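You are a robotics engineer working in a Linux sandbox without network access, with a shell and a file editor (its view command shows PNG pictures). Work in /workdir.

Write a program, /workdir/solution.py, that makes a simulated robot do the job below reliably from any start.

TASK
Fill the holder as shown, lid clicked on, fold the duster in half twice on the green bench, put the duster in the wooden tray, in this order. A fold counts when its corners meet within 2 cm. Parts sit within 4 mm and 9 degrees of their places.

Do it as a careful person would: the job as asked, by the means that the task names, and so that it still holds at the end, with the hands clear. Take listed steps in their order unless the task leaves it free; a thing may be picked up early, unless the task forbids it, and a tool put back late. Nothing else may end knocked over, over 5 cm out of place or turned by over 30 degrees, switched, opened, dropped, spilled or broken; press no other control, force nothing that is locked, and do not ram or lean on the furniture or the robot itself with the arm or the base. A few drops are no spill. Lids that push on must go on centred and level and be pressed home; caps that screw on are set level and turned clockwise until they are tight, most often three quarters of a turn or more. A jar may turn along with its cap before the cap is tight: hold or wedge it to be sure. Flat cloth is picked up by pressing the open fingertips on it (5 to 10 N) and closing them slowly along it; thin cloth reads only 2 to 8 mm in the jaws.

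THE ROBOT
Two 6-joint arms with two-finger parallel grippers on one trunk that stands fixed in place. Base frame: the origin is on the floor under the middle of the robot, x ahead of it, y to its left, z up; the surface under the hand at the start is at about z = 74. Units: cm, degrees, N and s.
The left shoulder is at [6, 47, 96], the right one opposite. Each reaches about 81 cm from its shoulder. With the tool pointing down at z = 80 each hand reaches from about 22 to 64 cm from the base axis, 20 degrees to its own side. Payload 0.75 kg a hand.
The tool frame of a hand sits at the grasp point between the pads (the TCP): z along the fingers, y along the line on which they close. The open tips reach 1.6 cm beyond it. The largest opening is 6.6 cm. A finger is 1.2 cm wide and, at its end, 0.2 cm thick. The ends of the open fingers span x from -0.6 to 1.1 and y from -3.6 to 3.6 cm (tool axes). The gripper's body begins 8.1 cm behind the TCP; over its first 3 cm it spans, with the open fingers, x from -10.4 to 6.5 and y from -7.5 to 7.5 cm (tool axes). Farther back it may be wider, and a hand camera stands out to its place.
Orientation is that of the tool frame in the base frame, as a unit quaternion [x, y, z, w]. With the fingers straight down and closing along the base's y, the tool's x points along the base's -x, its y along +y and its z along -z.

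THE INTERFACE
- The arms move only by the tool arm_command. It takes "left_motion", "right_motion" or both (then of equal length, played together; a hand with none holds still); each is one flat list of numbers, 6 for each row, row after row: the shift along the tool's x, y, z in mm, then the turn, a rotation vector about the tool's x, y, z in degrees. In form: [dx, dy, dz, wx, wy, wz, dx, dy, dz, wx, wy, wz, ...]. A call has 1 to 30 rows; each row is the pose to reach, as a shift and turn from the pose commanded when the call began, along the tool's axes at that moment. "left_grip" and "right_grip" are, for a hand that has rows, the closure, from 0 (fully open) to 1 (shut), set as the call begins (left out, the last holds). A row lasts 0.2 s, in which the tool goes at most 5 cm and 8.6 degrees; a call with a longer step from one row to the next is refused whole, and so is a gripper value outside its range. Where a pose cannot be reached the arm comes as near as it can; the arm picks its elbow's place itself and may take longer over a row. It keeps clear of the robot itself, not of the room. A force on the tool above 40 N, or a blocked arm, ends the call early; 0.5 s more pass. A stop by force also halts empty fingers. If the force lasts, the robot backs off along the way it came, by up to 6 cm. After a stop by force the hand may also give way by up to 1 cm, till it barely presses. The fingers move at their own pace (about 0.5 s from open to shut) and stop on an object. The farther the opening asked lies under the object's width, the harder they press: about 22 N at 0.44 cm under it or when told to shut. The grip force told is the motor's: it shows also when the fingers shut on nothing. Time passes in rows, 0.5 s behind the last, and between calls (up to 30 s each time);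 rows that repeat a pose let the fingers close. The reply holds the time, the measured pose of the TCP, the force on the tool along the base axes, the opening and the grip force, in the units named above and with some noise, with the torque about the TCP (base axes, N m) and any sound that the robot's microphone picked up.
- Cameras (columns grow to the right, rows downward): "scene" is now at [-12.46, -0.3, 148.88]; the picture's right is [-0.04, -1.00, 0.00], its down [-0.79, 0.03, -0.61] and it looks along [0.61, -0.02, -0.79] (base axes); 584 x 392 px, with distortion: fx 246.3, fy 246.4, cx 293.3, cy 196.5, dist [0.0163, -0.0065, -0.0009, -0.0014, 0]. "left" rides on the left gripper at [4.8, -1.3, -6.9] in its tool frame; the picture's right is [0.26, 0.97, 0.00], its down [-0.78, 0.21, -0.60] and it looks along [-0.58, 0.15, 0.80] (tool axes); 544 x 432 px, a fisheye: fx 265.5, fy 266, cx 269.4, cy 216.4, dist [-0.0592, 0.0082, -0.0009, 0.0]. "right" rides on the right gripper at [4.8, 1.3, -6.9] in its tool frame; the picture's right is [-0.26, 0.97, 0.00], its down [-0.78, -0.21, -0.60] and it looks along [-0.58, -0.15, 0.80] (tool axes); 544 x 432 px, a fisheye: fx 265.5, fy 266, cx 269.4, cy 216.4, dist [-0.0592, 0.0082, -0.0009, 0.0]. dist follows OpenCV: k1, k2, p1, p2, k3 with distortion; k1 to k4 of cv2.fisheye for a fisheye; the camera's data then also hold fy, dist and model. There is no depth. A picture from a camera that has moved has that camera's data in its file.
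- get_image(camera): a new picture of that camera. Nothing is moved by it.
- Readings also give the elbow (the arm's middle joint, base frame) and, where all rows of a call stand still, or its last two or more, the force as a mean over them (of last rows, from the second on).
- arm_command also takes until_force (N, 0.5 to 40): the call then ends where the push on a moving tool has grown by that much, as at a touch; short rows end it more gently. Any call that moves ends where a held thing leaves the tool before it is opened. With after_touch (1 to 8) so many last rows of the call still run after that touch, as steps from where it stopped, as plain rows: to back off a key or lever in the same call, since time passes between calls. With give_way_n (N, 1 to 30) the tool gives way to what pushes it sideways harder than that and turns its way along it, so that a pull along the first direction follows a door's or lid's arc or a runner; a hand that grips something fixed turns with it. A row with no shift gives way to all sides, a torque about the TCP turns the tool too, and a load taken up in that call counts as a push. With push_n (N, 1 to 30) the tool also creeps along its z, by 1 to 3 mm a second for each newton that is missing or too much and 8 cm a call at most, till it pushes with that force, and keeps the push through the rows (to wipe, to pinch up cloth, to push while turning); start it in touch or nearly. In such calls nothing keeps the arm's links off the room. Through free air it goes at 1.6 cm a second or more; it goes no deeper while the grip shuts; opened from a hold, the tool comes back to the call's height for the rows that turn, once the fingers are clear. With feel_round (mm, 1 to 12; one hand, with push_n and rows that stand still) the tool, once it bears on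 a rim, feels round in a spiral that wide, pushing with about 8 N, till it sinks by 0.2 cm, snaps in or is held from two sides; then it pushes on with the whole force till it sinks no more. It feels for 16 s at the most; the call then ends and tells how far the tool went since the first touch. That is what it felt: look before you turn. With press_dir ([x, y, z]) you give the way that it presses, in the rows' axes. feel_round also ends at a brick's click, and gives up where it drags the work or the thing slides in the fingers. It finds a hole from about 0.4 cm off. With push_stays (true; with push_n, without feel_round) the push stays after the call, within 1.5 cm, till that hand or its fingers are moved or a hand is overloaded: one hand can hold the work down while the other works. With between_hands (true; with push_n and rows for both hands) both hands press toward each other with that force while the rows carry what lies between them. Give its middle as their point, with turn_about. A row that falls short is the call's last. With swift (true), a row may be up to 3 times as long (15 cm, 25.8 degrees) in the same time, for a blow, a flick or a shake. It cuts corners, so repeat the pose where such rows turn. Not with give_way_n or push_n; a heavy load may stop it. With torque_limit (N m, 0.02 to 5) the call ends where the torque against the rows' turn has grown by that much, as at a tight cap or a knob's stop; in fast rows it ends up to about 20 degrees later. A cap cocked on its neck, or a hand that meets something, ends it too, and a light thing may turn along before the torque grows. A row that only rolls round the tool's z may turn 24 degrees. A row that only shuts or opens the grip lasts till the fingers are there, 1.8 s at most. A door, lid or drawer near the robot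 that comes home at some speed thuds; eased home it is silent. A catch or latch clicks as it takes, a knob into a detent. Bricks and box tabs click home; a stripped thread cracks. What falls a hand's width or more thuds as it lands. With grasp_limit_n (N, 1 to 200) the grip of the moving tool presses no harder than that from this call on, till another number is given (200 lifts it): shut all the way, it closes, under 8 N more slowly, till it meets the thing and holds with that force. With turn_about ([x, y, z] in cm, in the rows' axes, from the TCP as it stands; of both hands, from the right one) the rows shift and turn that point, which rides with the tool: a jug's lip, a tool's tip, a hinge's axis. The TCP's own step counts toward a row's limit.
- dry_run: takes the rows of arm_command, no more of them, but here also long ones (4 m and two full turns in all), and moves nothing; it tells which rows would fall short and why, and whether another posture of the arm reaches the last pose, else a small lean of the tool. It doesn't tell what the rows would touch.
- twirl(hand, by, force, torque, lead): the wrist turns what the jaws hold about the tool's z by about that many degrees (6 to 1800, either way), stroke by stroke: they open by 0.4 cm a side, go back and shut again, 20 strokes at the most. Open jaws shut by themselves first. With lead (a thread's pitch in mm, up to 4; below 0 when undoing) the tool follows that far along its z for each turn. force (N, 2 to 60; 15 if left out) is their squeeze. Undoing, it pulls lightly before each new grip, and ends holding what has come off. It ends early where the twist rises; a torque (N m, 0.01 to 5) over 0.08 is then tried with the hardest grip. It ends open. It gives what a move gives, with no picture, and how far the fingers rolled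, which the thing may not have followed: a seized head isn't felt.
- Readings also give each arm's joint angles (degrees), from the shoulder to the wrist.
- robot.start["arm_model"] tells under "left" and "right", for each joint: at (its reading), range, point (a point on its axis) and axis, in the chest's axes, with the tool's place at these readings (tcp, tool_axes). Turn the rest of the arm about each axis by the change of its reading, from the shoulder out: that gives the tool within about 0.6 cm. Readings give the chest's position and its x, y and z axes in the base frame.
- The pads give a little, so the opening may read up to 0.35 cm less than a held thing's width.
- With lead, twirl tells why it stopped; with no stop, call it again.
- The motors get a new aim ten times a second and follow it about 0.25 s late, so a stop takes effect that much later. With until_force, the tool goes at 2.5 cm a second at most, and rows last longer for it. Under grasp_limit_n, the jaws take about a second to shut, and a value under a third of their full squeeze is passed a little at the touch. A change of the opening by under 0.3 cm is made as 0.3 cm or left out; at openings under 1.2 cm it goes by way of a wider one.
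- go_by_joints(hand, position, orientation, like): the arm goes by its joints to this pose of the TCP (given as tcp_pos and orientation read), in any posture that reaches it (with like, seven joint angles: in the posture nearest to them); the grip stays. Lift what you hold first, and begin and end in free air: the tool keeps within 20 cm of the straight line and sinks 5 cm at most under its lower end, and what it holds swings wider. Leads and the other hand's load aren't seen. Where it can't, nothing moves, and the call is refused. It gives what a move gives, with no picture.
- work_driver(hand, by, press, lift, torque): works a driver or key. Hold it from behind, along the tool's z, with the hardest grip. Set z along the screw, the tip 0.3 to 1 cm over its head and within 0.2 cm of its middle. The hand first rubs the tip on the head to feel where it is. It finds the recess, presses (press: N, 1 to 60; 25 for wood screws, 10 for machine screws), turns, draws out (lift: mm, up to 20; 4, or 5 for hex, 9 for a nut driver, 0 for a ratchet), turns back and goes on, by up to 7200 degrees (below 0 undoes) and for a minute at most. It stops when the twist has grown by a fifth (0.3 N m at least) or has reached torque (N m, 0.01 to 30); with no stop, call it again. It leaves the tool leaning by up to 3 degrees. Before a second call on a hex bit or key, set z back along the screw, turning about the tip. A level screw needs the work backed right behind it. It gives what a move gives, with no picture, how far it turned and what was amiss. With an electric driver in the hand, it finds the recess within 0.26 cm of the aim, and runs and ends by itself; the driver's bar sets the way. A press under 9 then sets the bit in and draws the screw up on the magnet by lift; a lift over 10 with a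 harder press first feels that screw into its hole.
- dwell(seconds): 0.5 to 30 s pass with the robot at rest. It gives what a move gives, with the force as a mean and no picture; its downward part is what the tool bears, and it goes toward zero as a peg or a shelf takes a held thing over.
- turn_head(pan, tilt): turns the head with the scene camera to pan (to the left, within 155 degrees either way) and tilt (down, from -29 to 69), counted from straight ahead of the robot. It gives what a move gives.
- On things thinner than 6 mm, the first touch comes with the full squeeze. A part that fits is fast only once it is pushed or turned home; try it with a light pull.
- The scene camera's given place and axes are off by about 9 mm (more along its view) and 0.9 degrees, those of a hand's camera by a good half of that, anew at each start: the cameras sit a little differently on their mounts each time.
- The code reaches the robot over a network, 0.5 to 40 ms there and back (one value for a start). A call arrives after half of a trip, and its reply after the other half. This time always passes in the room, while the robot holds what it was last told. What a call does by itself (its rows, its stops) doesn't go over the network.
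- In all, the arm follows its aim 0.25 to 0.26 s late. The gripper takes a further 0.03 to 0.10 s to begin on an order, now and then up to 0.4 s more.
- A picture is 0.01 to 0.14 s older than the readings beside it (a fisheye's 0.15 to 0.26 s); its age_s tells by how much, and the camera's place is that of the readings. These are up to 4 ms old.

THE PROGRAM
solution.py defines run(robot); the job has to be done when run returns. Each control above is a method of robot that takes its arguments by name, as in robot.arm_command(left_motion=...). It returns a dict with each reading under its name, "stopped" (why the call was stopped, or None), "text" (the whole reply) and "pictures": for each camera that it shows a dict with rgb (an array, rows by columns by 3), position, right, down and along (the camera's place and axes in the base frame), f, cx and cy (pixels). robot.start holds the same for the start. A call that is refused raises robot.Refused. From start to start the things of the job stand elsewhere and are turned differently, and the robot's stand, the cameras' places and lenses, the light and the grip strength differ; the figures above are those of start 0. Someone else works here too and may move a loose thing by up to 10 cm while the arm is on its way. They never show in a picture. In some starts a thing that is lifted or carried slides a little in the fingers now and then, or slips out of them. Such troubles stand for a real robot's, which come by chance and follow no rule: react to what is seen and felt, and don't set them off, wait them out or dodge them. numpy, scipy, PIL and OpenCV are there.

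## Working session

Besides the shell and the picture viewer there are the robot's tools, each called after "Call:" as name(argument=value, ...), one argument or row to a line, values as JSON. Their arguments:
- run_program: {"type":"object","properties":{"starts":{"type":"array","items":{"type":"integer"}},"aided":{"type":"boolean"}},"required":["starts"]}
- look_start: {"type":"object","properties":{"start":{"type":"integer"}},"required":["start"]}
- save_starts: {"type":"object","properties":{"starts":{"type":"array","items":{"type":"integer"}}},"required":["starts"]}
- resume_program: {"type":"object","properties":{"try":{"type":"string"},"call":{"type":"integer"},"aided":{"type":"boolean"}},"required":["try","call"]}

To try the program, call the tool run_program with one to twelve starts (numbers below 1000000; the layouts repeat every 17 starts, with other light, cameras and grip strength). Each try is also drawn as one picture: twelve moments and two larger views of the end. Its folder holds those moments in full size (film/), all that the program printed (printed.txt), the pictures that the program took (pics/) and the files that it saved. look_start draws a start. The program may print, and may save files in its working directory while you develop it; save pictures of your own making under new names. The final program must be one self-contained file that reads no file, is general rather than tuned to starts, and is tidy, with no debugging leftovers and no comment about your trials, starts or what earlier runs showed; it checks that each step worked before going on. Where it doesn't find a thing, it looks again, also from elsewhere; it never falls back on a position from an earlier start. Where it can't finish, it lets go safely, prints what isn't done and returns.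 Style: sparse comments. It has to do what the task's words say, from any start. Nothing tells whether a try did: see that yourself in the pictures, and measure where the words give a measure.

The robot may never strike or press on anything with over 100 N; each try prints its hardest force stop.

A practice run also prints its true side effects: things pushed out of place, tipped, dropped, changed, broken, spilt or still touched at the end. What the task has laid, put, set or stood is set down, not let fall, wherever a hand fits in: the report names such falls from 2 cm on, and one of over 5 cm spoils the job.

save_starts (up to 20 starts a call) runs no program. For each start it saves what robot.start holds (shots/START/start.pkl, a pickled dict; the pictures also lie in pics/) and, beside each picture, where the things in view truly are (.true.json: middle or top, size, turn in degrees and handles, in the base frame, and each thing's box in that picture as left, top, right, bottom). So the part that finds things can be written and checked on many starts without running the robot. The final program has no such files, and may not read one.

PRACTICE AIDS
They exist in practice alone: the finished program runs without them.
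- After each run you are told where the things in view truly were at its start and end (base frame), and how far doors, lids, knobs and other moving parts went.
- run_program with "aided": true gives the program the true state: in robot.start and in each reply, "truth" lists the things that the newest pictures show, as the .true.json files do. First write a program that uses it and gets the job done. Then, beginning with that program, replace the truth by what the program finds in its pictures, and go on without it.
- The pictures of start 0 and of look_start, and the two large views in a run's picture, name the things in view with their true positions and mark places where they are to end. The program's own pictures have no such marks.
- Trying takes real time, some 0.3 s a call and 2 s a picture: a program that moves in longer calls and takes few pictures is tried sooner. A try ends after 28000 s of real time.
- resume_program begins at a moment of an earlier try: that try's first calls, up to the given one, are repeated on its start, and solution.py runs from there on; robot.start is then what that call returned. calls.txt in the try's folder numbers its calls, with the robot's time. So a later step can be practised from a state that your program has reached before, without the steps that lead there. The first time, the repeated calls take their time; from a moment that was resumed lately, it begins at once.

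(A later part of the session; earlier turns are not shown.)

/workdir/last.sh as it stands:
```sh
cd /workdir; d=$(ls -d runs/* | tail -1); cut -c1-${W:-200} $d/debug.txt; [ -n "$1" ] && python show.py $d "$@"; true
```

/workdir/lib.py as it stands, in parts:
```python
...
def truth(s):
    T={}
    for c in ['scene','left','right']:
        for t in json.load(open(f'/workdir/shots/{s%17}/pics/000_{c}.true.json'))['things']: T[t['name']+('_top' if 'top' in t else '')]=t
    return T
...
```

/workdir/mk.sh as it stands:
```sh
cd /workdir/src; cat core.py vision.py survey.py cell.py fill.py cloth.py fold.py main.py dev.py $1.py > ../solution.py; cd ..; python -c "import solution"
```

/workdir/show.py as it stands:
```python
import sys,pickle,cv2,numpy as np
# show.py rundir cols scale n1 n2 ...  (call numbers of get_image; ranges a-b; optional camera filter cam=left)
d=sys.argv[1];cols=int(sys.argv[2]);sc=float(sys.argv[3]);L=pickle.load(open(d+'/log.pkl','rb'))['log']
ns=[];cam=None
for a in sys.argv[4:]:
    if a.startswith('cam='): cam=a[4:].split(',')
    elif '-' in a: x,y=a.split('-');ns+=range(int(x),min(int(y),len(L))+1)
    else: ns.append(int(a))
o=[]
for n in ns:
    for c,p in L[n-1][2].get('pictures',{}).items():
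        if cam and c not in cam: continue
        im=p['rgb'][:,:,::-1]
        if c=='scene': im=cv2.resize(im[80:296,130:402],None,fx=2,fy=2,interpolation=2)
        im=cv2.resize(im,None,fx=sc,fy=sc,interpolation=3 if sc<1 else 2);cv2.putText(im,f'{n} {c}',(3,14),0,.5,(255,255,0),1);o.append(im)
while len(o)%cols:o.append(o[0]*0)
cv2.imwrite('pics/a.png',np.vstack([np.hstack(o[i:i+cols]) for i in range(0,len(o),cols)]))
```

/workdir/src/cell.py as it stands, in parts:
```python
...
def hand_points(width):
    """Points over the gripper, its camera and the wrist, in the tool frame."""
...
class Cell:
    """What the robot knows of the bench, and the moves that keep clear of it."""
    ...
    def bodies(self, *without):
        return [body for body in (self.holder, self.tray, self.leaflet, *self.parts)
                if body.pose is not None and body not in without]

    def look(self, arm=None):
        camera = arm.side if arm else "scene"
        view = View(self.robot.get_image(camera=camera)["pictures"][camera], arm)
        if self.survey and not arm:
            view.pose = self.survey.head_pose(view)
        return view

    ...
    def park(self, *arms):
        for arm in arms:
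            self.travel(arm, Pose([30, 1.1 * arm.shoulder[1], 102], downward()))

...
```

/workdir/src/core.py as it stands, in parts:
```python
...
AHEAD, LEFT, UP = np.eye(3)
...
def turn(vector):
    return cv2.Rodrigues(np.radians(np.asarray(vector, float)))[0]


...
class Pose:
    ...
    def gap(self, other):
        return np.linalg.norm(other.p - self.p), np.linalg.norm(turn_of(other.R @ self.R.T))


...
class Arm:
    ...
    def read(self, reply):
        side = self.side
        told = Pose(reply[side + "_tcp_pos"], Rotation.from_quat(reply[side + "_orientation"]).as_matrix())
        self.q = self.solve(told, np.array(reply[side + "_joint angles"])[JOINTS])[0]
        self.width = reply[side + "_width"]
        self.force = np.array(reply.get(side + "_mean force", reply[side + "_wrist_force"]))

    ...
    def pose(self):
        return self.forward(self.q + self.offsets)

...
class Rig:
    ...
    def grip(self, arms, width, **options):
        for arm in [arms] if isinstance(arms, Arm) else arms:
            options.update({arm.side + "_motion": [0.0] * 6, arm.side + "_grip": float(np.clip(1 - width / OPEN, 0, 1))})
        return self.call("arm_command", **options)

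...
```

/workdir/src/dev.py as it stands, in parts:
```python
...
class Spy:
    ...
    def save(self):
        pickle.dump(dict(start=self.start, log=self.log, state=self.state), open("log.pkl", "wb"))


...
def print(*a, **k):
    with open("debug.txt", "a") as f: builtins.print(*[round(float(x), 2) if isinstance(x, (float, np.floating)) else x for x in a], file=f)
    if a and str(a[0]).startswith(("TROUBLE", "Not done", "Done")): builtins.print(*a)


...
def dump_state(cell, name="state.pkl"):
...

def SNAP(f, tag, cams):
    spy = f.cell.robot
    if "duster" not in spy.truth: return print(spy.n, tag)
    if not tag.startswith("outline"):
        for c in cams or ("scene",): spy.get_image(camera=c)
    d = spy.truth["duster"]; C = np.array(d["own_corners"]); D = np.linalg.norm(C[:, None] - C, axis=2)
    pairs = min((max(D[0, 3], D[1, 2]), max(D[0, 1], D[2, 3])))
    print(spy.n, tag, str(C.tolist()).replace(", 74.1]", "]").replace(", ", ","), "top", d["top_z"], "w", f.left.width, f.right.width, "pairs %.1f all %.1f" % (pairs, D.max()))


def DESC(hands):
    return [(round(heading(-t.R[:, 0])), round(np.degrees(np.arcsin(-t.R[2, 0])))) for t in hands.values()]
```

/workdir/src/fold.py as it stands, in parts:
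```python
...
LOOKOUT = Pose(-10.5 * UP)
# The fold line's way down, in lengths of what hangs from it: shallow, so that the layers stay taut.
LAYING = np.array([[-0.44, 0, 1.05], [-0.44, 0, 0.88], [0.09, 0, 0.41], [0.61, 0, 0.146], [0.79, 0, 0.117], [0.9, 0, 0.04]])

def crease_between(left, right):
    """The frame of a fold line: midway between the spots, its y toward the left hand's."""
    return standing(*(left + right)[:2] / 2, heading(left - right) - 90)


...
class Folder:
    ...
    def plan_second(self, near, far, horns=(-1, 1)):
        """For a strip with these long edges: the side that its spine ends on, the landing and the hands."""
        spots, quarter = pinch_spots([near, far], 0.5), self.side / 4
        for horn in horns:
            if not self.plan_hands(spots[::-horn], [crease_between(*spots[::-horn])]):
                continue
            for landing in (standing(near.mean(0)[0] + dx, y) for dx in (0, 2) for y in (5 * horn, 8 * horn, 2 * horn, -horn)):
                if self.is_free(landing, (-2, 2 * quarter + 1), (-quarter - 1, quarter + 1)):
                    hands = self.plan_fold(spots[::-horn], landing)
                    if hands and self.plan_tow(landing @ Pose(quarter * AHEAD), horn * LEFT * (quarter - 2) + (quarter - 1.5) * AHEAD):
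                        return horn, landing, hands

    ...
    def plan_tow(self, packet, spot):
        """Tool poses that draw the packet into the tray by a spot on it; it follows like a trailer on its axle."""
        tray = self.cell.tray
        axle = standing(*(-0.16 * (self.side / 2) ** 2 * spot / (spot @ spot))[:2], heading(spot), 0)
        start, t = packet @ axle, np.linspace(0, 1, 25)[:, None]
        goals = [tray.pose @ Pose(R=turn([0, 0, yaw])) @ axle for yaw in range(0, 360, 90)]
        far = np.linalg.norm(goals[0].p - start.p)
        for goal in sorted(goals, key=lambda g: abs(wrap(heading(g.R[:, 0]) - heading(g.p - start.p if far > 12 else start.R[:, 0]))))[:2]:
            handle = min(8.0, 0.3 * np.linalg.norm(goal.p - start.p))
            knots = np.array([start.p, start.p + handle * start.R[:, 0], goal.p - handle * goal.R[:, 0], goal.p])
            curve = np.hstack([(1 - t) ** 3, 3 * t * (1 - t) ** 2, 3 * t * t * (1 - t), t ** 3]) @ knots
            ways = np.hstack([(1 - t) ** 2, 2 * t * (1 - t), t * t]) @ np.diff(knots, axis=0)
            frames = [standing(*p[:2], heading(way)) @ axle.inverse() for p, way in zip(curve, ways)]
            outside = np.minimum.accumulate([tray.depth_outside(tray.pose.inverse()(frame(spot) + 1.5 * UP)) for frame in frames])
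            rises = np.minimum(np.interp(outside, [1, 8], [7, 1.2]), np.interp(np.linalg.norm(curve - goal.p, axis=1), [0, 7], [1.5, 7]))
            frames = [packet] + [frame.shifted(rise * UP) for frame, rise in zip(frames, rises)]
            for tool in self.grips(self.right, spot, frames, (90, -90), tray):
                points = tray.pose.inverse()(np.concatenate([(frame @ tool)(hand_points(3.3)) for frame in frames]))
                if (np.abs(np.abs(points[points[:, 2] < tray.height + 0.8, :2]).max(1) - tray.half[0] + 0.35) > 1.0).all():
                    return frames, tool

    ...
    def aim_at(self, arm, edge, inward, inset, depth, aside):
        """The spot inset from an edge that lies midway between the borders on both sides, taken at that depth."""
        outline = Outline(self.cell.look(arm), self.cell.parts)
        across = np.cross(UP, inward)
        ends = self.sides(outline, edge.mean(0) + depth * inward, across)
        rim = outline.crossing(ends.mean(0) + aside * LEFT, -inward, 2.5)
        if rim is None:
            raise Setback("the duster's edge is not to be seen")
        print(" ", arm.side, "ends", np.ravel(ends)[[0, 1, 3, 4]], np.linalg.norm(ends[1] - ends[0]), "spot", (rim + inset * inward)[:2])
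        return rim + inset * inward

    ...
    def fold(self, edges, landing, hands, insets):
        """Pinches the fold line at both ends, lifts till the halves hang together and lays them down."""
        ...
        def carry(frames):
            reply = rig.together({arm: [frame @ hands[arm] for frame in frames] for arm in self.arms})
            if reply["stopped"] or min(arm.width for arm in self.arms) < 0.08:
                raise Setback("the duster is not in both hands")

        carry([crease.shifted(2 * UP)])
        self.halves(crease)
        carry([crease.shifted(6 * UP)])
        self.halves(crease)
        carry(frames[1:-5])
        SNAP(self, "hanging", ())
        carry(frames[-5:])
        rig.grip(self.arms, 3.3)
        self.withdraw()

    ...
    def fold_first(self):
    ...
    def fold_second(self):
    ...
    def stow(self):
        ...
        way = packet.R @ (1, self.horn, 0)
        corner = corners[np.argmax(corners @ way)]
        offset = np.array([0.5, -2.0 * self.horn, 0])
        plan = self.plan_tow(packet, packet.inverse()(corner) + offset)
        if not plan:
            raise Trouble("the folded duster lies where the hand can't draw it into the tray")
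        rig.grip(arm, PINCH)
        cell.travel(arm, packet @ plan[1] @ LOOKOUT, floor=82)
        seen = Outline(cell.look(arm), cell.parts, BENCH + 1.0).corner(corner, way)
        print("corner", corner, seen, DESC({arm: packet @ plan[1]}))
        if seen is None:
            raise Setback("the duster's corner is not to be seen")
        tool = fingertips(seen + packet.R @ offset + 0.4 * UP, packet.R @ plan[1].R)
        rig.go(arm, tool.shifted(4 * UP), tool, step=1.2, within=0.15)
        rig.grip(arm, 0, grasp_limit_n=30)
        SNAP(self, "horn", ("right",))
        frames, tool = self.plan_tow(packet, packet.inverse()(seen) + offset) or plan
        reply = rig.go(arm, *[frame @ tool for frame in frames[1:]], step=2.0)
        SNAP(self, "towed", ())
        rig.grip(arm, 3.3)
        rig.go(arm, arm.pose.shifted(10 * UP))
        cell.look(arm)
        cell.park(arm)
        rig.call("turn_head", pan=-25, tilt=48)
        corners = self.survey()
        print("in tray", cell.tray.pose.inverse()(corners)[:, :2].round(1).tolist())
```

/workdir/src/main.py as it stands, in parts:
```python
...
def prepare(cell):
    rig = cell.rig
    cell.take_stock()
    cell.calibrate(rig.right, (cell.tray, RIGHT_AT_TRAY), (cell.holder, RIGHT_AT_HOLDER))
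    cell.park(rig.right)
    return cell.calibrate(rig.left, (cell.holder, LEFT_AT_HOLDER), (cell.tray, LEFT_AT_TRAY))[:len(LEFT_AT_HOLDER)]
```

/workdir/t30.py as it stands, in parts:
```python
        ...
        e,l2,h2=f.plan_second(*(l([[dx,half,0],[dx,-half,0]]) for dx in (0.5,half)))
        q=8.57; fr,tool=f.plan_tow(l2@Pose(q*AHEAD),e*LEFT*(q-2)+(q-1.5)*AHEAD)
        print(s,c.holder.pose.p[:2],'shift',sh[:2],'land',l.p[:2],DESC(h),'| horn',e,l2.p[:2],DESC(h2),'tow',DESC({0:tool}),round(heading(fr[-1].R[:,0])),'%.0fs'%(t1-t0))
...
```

```bash
cd /workdir; sh last.sh
```

```text
[array([44.92,  1.97, 74.81]), array([ 44.84, -11.99,  74.81])]
(24, 18) x [25.  22.  22.6 23.9] y [1.2 3.  3.  3.1] z [0.7 3.6 2.4 2.3] all 4.5 w 0.19 0.17
broom 14
(33, 13.8) x [28.7 29.  28.1 28.6] y [2.2 3.  3.1 3.1] z [0.1 0.4 0.1 0.1] all 1.1 w 0.19 0.17
(42, 7) x [30.1 30.9 30.  30.5] y [2.7 3.5 3.6 3.6] z [0.1 0.3 0.1 0.1] all 1.1 w 0.19 0.17
(46, 0.7) x [30.2 31.5 30.6 30.9] y [2.7 3.  3.3 3.6] z [0.1 0.4 0.3 0.1] all 1.4 w 0.21 0.17
(24, 18) x [25.  21.8 22.6 23.7] y [0.8 2.8 2.7 3. ] z [0.6 3.5 2.2 2.1] all 4.8 w 0.19 0.17
broom 13
(34, 12.5) x [27.7 28.  27.  27.2] y [1.7 3.5 3.5 2.7] z [0.1 0.3 0.1 0.1] all 1.9 w 0.19 0.17
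(42.5, 6) x [29.9 30.8 29.7 30.1] y [2.3 3.9 4.  3.2] z [0.1 0.3 0.2 0.1] all 1.8 w 0.19 0.17
(46, 0.7) x [30.1 31.4 30.4 30.6] y [2.4 3.1 3.2 3.1] z [0.1 0.4 0.2 0.1] all 1.5 w 0.21 0.17
(27, 18) x [28.6 24.9 25.6 26.7] y [1.1 2.7 2.6 3.1] z [0.7 3.7 2.4 2.3] all 5.0 w 0.19 0.17
broom 14, on bench
(35, 13.8) x [31.1 30.1 29.8 30. ] y [2.  2.6 2.6 2.5] z [0.1 0.3 0.1 0.1] all 1.4 w 0.19 0.17
(43, 7) x [31.6 31.5 31.  31.2] y [2.2 2.6 2.7 2.6] z [0.1 0.4 0.3 0.2] all 0.8 w 0.19 0.17
(46, 0.7) x [31.4 31.5 30.9 31.2] y [2.2 2.4 2.6 2.5] z [0.1 0.4 0.3 0.2] all 0.7 w 0.21 0.17
(27, 18) x [27.4 24.6 25.6 26.7] y [1.4 3.2 3.1 3.3] z [0.9 3.9 2.4 2.3] all 4.5 w 0.19 0.17
broom 12, on bench
(37, 12) x [30.3 29.9 29.3 29.7] y [2.2 3.7 3.8 2.9] z [0.1 0.3 0.1 0.1] all 1.9 w 0.19 0.17
(43.5, 6) x [31.1 31.2 30.6 31. ] y [2.3 3.7 3.8 2.9] z [0.1 0.4 0.3 0.2] all 1.6 w 0.21 0.17
(46, 0.7) x [31.1 31.5 30.7 31.1] y [2.3 2.6 3.  2.8] z [0.1 0.4 0.2 0.1] all 0.9 w 0.21 0.17
38 open [[31.1,2.3],[31.5,2.7,74.4],[30.7,3.0,74.2],[31.1,2.8]] top 76.7 w 3.31 3.29 pairs 0.6 all 0.9
42 outline [[30.5, 2.0], [32.0, -14.5], [48.0, -13.8], [48.0, 2.8]] area 314 ext 16.8 16.5
    true [[31.1,2.3],[31.5,2.7,74.4],[30.7,3.0,74.2],[31.1,2.8]] top 76.8 w 3.31 3.29 pairs 0.6 all 0.9
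```

```bash
cd /workdir && cat src/tow_t.py src/e16.py src/e16_.py | grep -v '^$' | head -90; cut -c1-200 runs/043_start14/debug.txt; python show.py runs/043_start14 4 0.7 0-60
```

```text
def GAPS(f, tag, cams=('scene',)):
    spy = f.cell.robot
    for c in cams: spy.get_image(camera=c)
    d = spy.truth['duster']; C = np.array(d['own_corners']); h = heading(C.mean(0) - d['centre']) - 135
    loc = (C - C[0]) @ turn([0, 0, h]); D = np.linalg.norm(C[:, None] - C, axis=2)
    print(spy.n, tag, 'h %.0f' % h, 'along', loc[[3, 2, 1], 0], 'left', loc[[3, 2, 1], 1], 'max %.1f' % D.max(), 'top', d['top_z'], 'w', f.right.width)
def tow_test(f, cell, R, rig, h0, high=7):
    g = R.pose; tip = g(FINGERTIP)
    hand = turn([0, 0, -h0]) @ g.R
    T = cell.tray.pose; yaw = heading(T.R[:, 0]); yaw += 90 * round((-90 - yaw) / 90); land = standing(*T.p[:2], yaw)
    def at(p, h, z): return fingertips(np.array([p[0], p[1], BENCH + z]), turn([0, 0, h]) @ hand)
    LEN = 14.0
    axle = tip - LEN * turn([0, 0, h0]) @ AHEAD
    state = dict(axle=axle * (1, 1, 0), p=tip * (1, 1, 0), z=1.0)
    def tow(tag, goal, z):
        goal = goal * (1, 1, 0); n = int(np.ceil(np.linalg.norm(goal - state['p']) / 0.5)); poses = []
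        for i in range(n):
            p = state['p'] + (goal - state['p']) * (i + 1) / n
            state['axle'] = p - LEN * unit(p - state['axle'])
            if i % 3 == (n - 1) % 3: poses.append(at(p, heading(p - state['axle']), state['z'] + (z - state['z']) * (i + 1) / n))
        state.update(p=goal, z=z)
        r = rig.go(R, *poses, step=3); GAPS(f, tag + ' %.0f' % heading(goal - state['axle']), ('scene',))
    rig.go(R, at(tip, h0, 1.0)); GAPS(f, 'start')
    tow('a', tip + (0, -6, 0), 1.2)
    tow('b', land((-19, 0, 0)), 1.5)
    tow('c', land((-12, 0, 0)), high)
    tow('d', land((-4, 0, 0)), high)
    tow('e', land((3, 0, 0)), 5)
    tow('f', land((7.3, 0, 0)), 1.5)
    rig.grip(R, 3.3); rig.go(R, R.pose.shifted(10 * UP)); GAPS(f, 'clear', ('right',)); print(cell.robot.truth['duster']['centre'], cell.tray.pose.p)
def tow2(f, cell, R, rig, packet, high=7.0, handle=8.0):
    tip = R.pose(FINGERTIP) * (1, 1, 0) + BENCH * UP
    d = np.linalg.norm(tip - packet.p); way = unit(tip - packet.p); back = 47 / d
    start = standing(*(packet.p - back * way)[:2], heading(way))
    hand = start.inverse() @ fingertips(tip, R.pose.R)
    rel = packet.inverse() @ start
    T = cell.tray.pose
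    goal = min((T @ Pose([0, 0, 0], turn([0, 0, k])) @ rel for k in range(0, 360, 90)), key=lambda g: abs(wrap(heading(g.R[:, 0]) - heading(g.p - start.p))))
    P = np.array([start.p, start.p + handle * start.R[:, 0], goal.p - handle * goal.R[:, 0], goal.p])
    t = np.linspace(0, 1, 61)[:, None]
    pts = (1 - t) ** 3 * P[0] + 3 * t * (1 - t) ** 2 * P[1] + 3 * t * t * (1 - t) * P[2] + t ** 3 * P[3]
    tan = (1 - t) ** 2 * (P[1] - P[0]) + 2 * t * (1 - t) * (P[2] - P[1]) + t * t * (P[3] - P[2])
    poses = [standing(*p[:2], heading(v)) @ hand for p, v in zip(pts, tan)]
    tips = np.array([p(FINGERTIP) for p in poses])
    outside = cell.tray.depth_outside(T.inverse()(tips + UP) * (1, 1, 0) + 1.5 * UP)
    togo = np.linalg.norm(pts - pts[-1], axis=1)
    z = np.minimum(np.interp(np.minimum.accumulate(outside), [1, 8], [high, 1.2]), np.interp(togo, [0, 7], [1.5, high]))
    poses = [p.shifted(h * UP) for p, h in zip(poses, z)]
    print('goal', heading(goal.R[:, 0]), 'z', z[::6])
    rig.go(R, poses[0]); GAPS(f, 'start')
    for i in range(0, 60, 10):
        rig.go(R, *poses[i + 2:i + 11:2]); GAPS(f, 'tow %s %.0f' % (tips[i + 10][:2], heading(tan[i + 10]) - heading(rel.R[:, 0])), ('scene', 'right') if i in (20, 40) else ('scene',))
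    rig.grip(R, 3.3); rig.go(R, R.pose.shifted(10 * UP)); GAPS(f, 'clear', ('right',)); print(cell.robot.truth['duster']['centre'], cell.tray.pose.p)
    cell.park(R); rig.call('turn_head', pan=-15, tilt=50); cell.look()
def exp(lab, L, R, rig):
    f = Folder(lab.cell); f.side = 34.3; cell = lab.cell
    cr = crease_between(L.pose(FINGERTIP), R.pose(FINGERTIP))
    packet = cr @ Pose([-7.1, 0, 0]); g = R.pose
    rig.grip(L, 3.3); rig.go(L, L.pose.shifted(8 * UP), L.pose.shifted(10 * UP + 7 * LEFT)); cell.park(L)
    GAPS(f, 'held', ('right',))
    rig.grip(R, 4.5); GAPS(f, 'open', ('right',)); rig.go(R, g.shifted(7 * UP)); rig.call('dwell', seconds=1); GAPS(f, 'off', ('right', 'scene'))
    tool = fingertips(g(FINGERTIP) * (1, 1, 0) + (BENCH + 0.4) * UP, g.R)
    rig.go(R, tool, step=1, within=0.15); print(R.pose.p - tool.p, R.force); GAPS(f, 'down', ('right',))
    rig.grip(R, 0, grasp_limit_n=30); GAPS(f, 'shut', ('right',))
    tow2(f, cell, R, rig, packet)
def GAPS(f, tag, cams=('scene',)):
    spy = f.cell.robot
    for c in cams: spy.get_image(camera=c)
    d = spy.truth['duster']; C = np.array(d['own_corners']); h = heading(C.mean(0) - d['centre']) - 135
    loc = (C - C[0]) @ turn([0, 0, h]); D = np.linalg.norm(C[:, None] - C, axis=2)
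    print(spy.n, tag, 'h %.0f' % h, 'along', loc[[3, 2, 1], 0], 'left', loc[[3, 2, 1], 1], 'max %.1f' % D.max(), 'top', d['top_z'], 'w', f.right.width)
def tow_test(f, cell, R, rig, h0, high=7):
    g = R.pose; tip = g(FINGERTIP)
    hand = turn([0, 0, -h0]) @ g.R
    T = cell.tray.pose; yaw = heading(T.R[:, 0]); yaw += 90 * round((-90 - yaw) / 90); land = standing(*T.p[:2], yaw)
    def at(p, h, z): return fingertips(np.array([p[0], p[1], BENCH + z]), turn([0, 0, h]) @ hand)
    LEN = 14.0
    axle = tip - LEN * turn([0, 0, h0]) @ AHEAD
    state = dict(axle=axle * (1, 1, 0), p=tip * (1, 1, 0), z=1.0)
    def tow(tag, goal, z):
        goal = goal * (1, 1, 0); n = int(np.ceil(np.linalg.norm(goal - state['p']) / 0.5)); poses = []
        for i in range(n):
            p = state['p'] + (goal - state['p']) * (i + 1) / n
            state['axle'] = p - LEN * unit(p - state['axle'])
            if i % 3 == (n - 1) % 3: poses.append(at(p, heading(p - state['axle']), state['z'] + (z - state['z']) * (i + 1) / n))
        state.update(p=goal, z=z)
        r = rig.go(R, *poses, step=3); GAPS(f, tag + ' %.0f' % heading(goal - state['axle']), ('scene',))
    rig.go(R, at(tip, h0, 1.0)); GAPS(f, 'start')
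    tow('a', tip + (0, -6, 0), 1.2)
    tow('b', land((-19, 0, 0)), 1.5)
4 held h 3 along [0.5  0.41 0.24] left [ 0.07  0.18 -1.11] max 1.3 top 76.9 w 0.17
6 open h 1 along [0.4  0.3  0.18] left [ 0.09  0.19 -1.1 ] max 1.3 top 77.2 w 4.54
10 off h 1 along [0.4  0.3  0.18] left [ 0.09  0.19 -1.1 ] max 1.3 top 77.1 w 4.54
[ 0.07 -0.04  0.01] [-0.9 -1.2  2.7]
15 down h 0 along [0.5  0.4  0.39] left [ 0.1  0.2 -1.1] max 1.3 top 76.8 w 4.54
17 shut h 3 along [0.5  0.41 0.42] left [-0.03  0.08 -1.33] max 1.4 top 76.8 w 0.17
goal -33.13 z [1.2  1.66 4.41 7.   7.   7.   7.   7.   5.63 3.43 1.5 ]
19 start h 3 along [0.5  0.4  0.43] left [-0.03  0.08 -1.32] max 1.4 top 76.9 w 0.17
21 tow [ 39.43 -20.06] -34 h -34 along [0.5  0.44 0.4 ] left [-0.02  0.06 -1.3 ] max 1.4 top 78.9 w 0.17
23 tow [ 37.16 -26.38] -45 h -51 along [0.5  0.42 0.36] left [-0.02  0.05 -1.31] max 1.4 top 82.6 w 0.17
26 tow [ 36.49 -33.26] -47 h -50 along [0.56 0.42 0.39] left [ 0.05  0.04 -1.24] max 1.3 top 82.5 w 0.17
28 tow [ 37.48 -40.03] -43 h -47 along [ 0.29 -0.14 -0.24] left [-0.27 -0.15 -1.14] max 1.7 top 82.3 w 0.17
31 tow [ 41.9  -45.09] -29 h -31 along [ 0.02 -0.21 -0.43] left [-0.22 -0.24 -0.84] max 1.0 top 80.3 w 0.17
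33 tow [ 52.25 -42.65] 11 h 10 along [0.34 0.22 0.67] left [-0.37 -0.45 -1.34] max 1.5 top 77.0 w 0.17
36 clear h 10 along [0.34 0.22 0.69] left [-0.37 -0.45 -1.24] max 1.5 top 77.1 w 3.29
[44.5, -36.8, 75.0] [ 43.94 -37.23  74.  ]
```

View /workdir/pics/a.png

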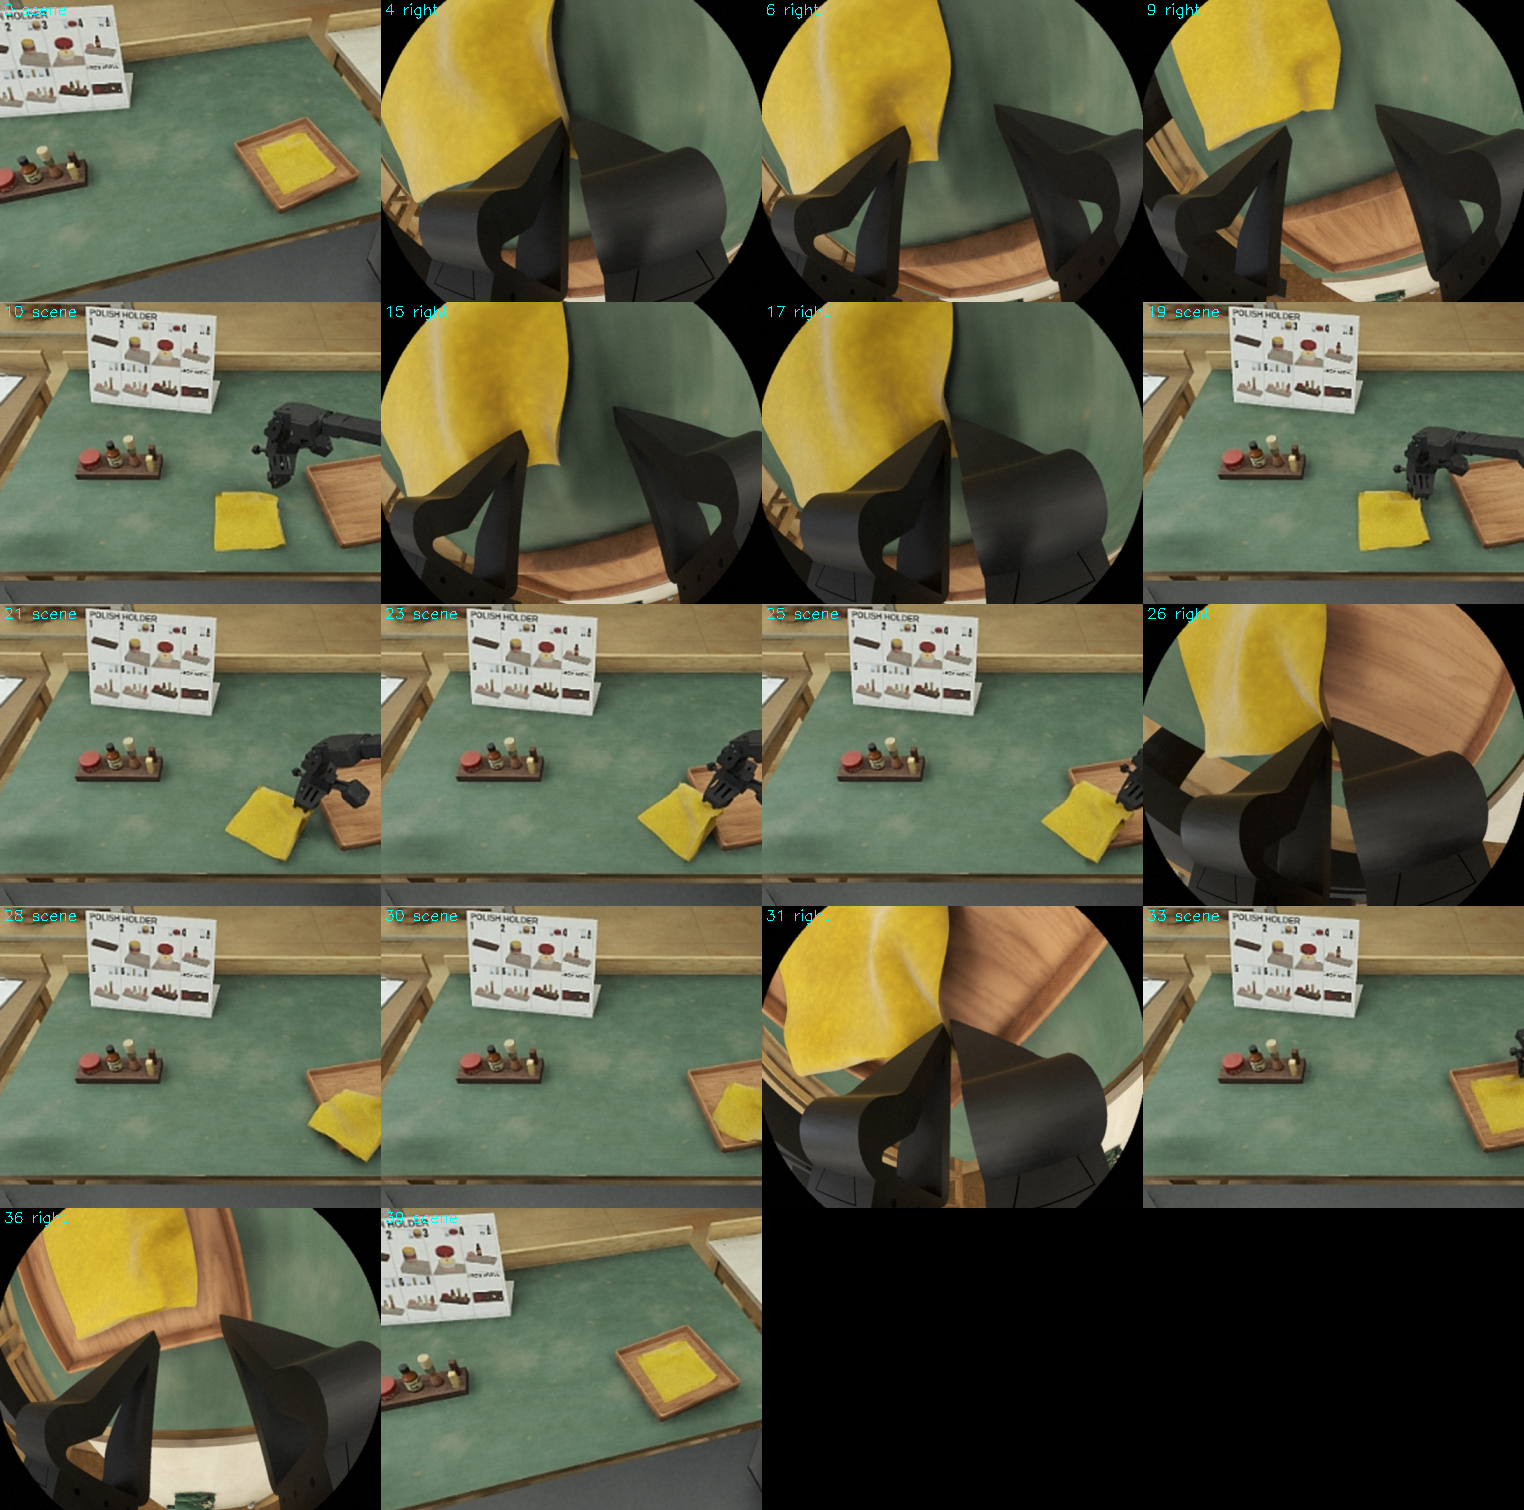

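```bash
cd /workdir && python - <<'EOF'
p='src/fold.py'; s=open(p).read()
old=s[s.index("# The fold line's way down"):s.index("\n\n\ndef crease_between")]
s=s.replace(old,'''# The fold line's way down, in lengths of what hangs from it: the hem is swept along first, so that all layers lie taut.
LAYING = np.array([[-0.23, 0, 1.05], [-0.23, 0, 0.83], [0.23, 0, 0.805], [0.5, 0, 0.64], [0.7, 0, 0.41], [0.82, 0, 0.175], [0.88, 0, 0.04]])''')
s=s.replace("carry(frames[1:-5])","carry(frames[1:-6])").replace("carry(frames[-5:])","carry(frames[-6:])")
s=s.replace("(quarter - 2) + (quarter - 1.5) * AHEAD","(quarter - 2) + quarter * AHEAD")
s=s.replace("goals = [tray.pose @ Pose(R=turn([0, 0, yaw])) @ axle for","goals = [tray.pose @ Pose(R=turn([0, 0, yaw])) @ Pose(-1.3 * AHEAD) @ axle for")
s=s.replace("(hand_points(3.3))","(hand_points(2.4))").replace("        rig.grip(arm, 3.3)\n","        rig.grip(arm, 2.4)\n")
s=s.replace("self.cell.parts)","self.cell.clutter())").replace("cell.look(arm), cell.parts,","cell.look(arm), cell.clutter(),")
s=s.replace('''            if reply["stopped"] or min(''','''            if reply["stopped"] or max(arm.pose.gap(frames[-1] @ hands[arm])[0] for arm in self.arms) > 2 or min(''')
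open(p,'w').write(s)
p='src/cell.py'; s=open(p).read()
s=s.replace('''    def look(self, arm=None):''','''    def clutter(self):
        return self.bodies(self.holder, self.tray, self.leaflet)

    def look(self, arm=None):''')
open(p,'w').write(s)
p='src/dev.py'; s=open(p).read()
old=s[s.index("def SNAP"):s.index("def DESC")]
s=s.replace(old,'''def SNAP(f, tag, cams):
    spy = f.cell.robot
    if "duster" not in spy.truth: return print(spy.n, tag)
    if not tag.startswith("outline"):
        for c in cams or ("scene",): spy.get_image(camera=c)
    d = spy.truth["duster"]; C = np.array(d["own_corners"]); D = np.linalg.norm(C[:, None] - C, axis=2)
    pairs = min((max(D[0, 3], D[1, 2]), max(D[0, 1], D[2, 3])))
    print(spy.n, tag, str(C.tolist()).replace(", 74.1]", "]").replace(", ", ","), "top", d["top_z"], "w", f.left.width, f.right.width, "pairs %.1f all %.1f" % (pairs, D.max()))


''')
open(p,'w').write(s)
EOF
cat > src/t_fold.py <<'EOF'


def run(robot):
    spy = Spy(robot); t0 = time.time()
    try:
        cell = Cell(spy)
        views = prepare(cell)
        cell.park(cell.rig.left)
        dump_state(cell, 'filled.pkl'); print('time', time.time() - t0)
        f = Folder(cell)
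        f.fold_first(); dump_state(cell, 'f1.pkl')
        f.fold_second(); dump_state(cell, 'f2.pkl')
        f.stow()
    except Trouble as e:
        print("TROUBLE", e)
    finally:
        print('time', time.time() - t0)
        spy.save()
EOF
sh mk.sh t_fold; sed -i 's/(q-1.5)\*AHEAD/q*AHEAD/' t30.py; (python t30.py 0 1 2 3 4 5 6 7 8 > /tmp/a.txt & python t30.py 9 10 11 12 13 14 15 16 > /tmp/b.txt; wait; cat /tmp/a.txt /tmp/b.txt)
```

```text
0 [55. 31.] shift [0. 0.] land [29.5 -2.5] [(-90, 0), (90, 0)] | horn -1 [30. -5.] [(0, 25), (0, 0)] tow [(90, 0)] -15 5s
1 [60. 26.] shift [0. 0.] land [32.5 -5.5] [(91, -10), (91, 0)] | horn -1 [33. -5.] [(0, 25), (0, 0)] tow [(90, 0)] 2 3s
2 [60. 26.] shift [-3.  0.] land [32.5 -5.5] [(-89, 18), (91, 0)] | horn -1 [33. -5.] [(0, 25), (0, 0)] tow [(90, 0)] -80 4s
3 [50. 36.] shift [0. 0.] land [29.5 -4. ] [(-84, 0), (96, 0)] | horn -1 [30. -5.] [(0, 25), (0, 0)] tow [(90, 0)] -75 5s
4 [55. 31.] shift [0. 0.] land [29.5 -5.5] [(-92, 0), (88, 0)] | horn -1 [30. -5.] [(0, 25), (0, 0)] tow [(90, 0)] -4 5s
5 [60. 16.] shift [0. 0.] land [32.5 -7. ] [(-91, 38), (89, 0)] | horn -1 [33. -5.] [(0, 25), (0, 0)] tow [(90, 0)] -7 24s
6 [55. 31.] shift [0. 0.] land [29.5 -5.5] [(-93, 0), (87, 0)] | horn -1 [30. -5.] [(0, 25), (0, 0)] tow [(90, 0)] -63 6s
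7 [55. 21.] shift [0. 0.] land [29.5 -5.5] [(-96, 10), (84, 0)] | horn -1 [30. -5.] [(0, 25), (0, 0)] tow [(90, 0)] -83 4s
8 [55. 31.] shift [0. 0.] land [29.5 -5.5] [(-91, 0), (89, 0)] | horn -1 [30. -5.] [(0, 25), (0, 0)] tow [(90, 0)] -63 6s
9 [55. 31.] shift [0. 0.] land [29.5 -5.5] [(-86, 0), (94, 0)] | horn -1 [30. -5.] [(0, 25), (0, 0)] tow [(90, 0)] 15 5s
10 [55. 21.] shift [0. 0.] land [29.5 -5.5] [(86, -10), (86, 0)] | horn -1 [30. -5.] [(0, 25), (0, 0)] tow [(90, 0)] 1 5s
11 [55. 36.] shift [0. 0.] land [29.5 -5.5] [(-91, 0), (89, 0)] | horn -1 [30. -5.] [(0, 25), (0, 0)] tow [(90, 0)] -67 5s
12 [50. 31.] shift [0. 0.] land [29.5 -5.5] [(-92, 0), (88, 0)] | horn -1 [30. -5.] [(0, 25), (0, 0)] tow [(90, 0)] -6 5s
13 [55. 41.] shift [0. 0.] land [29.5  5. ] [(-93, 0), (87, 0)] | horn 1 [30. -1.] [(0, 0), (0, 25)] tow [(90, 32)] -168 47s
14 [55. 31.] shift [0. 0.] land [29.5 -4. ] [(-91, 0), (89, 0)] | horn -1 [30. -5.] [(0, 25), (0, 0)] tow [(90, 0)] -78 6s
15 [60. 26.] shift [0. 0.] land [32.5 -5.5] [(-92, 10), (88, 0)] | horn -1 [33. -5.] [(0, 25), (0, 0)] tow [(90, 0)] -72 4s
16 [55. 26.] shift [0. 0.] land [29.5 -5.5] [(-90, 0), (90, 0)] | horn -1 [30. -5.] [(0, 25), (0, 0)] tow [(90, 0)] -9 3s
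```

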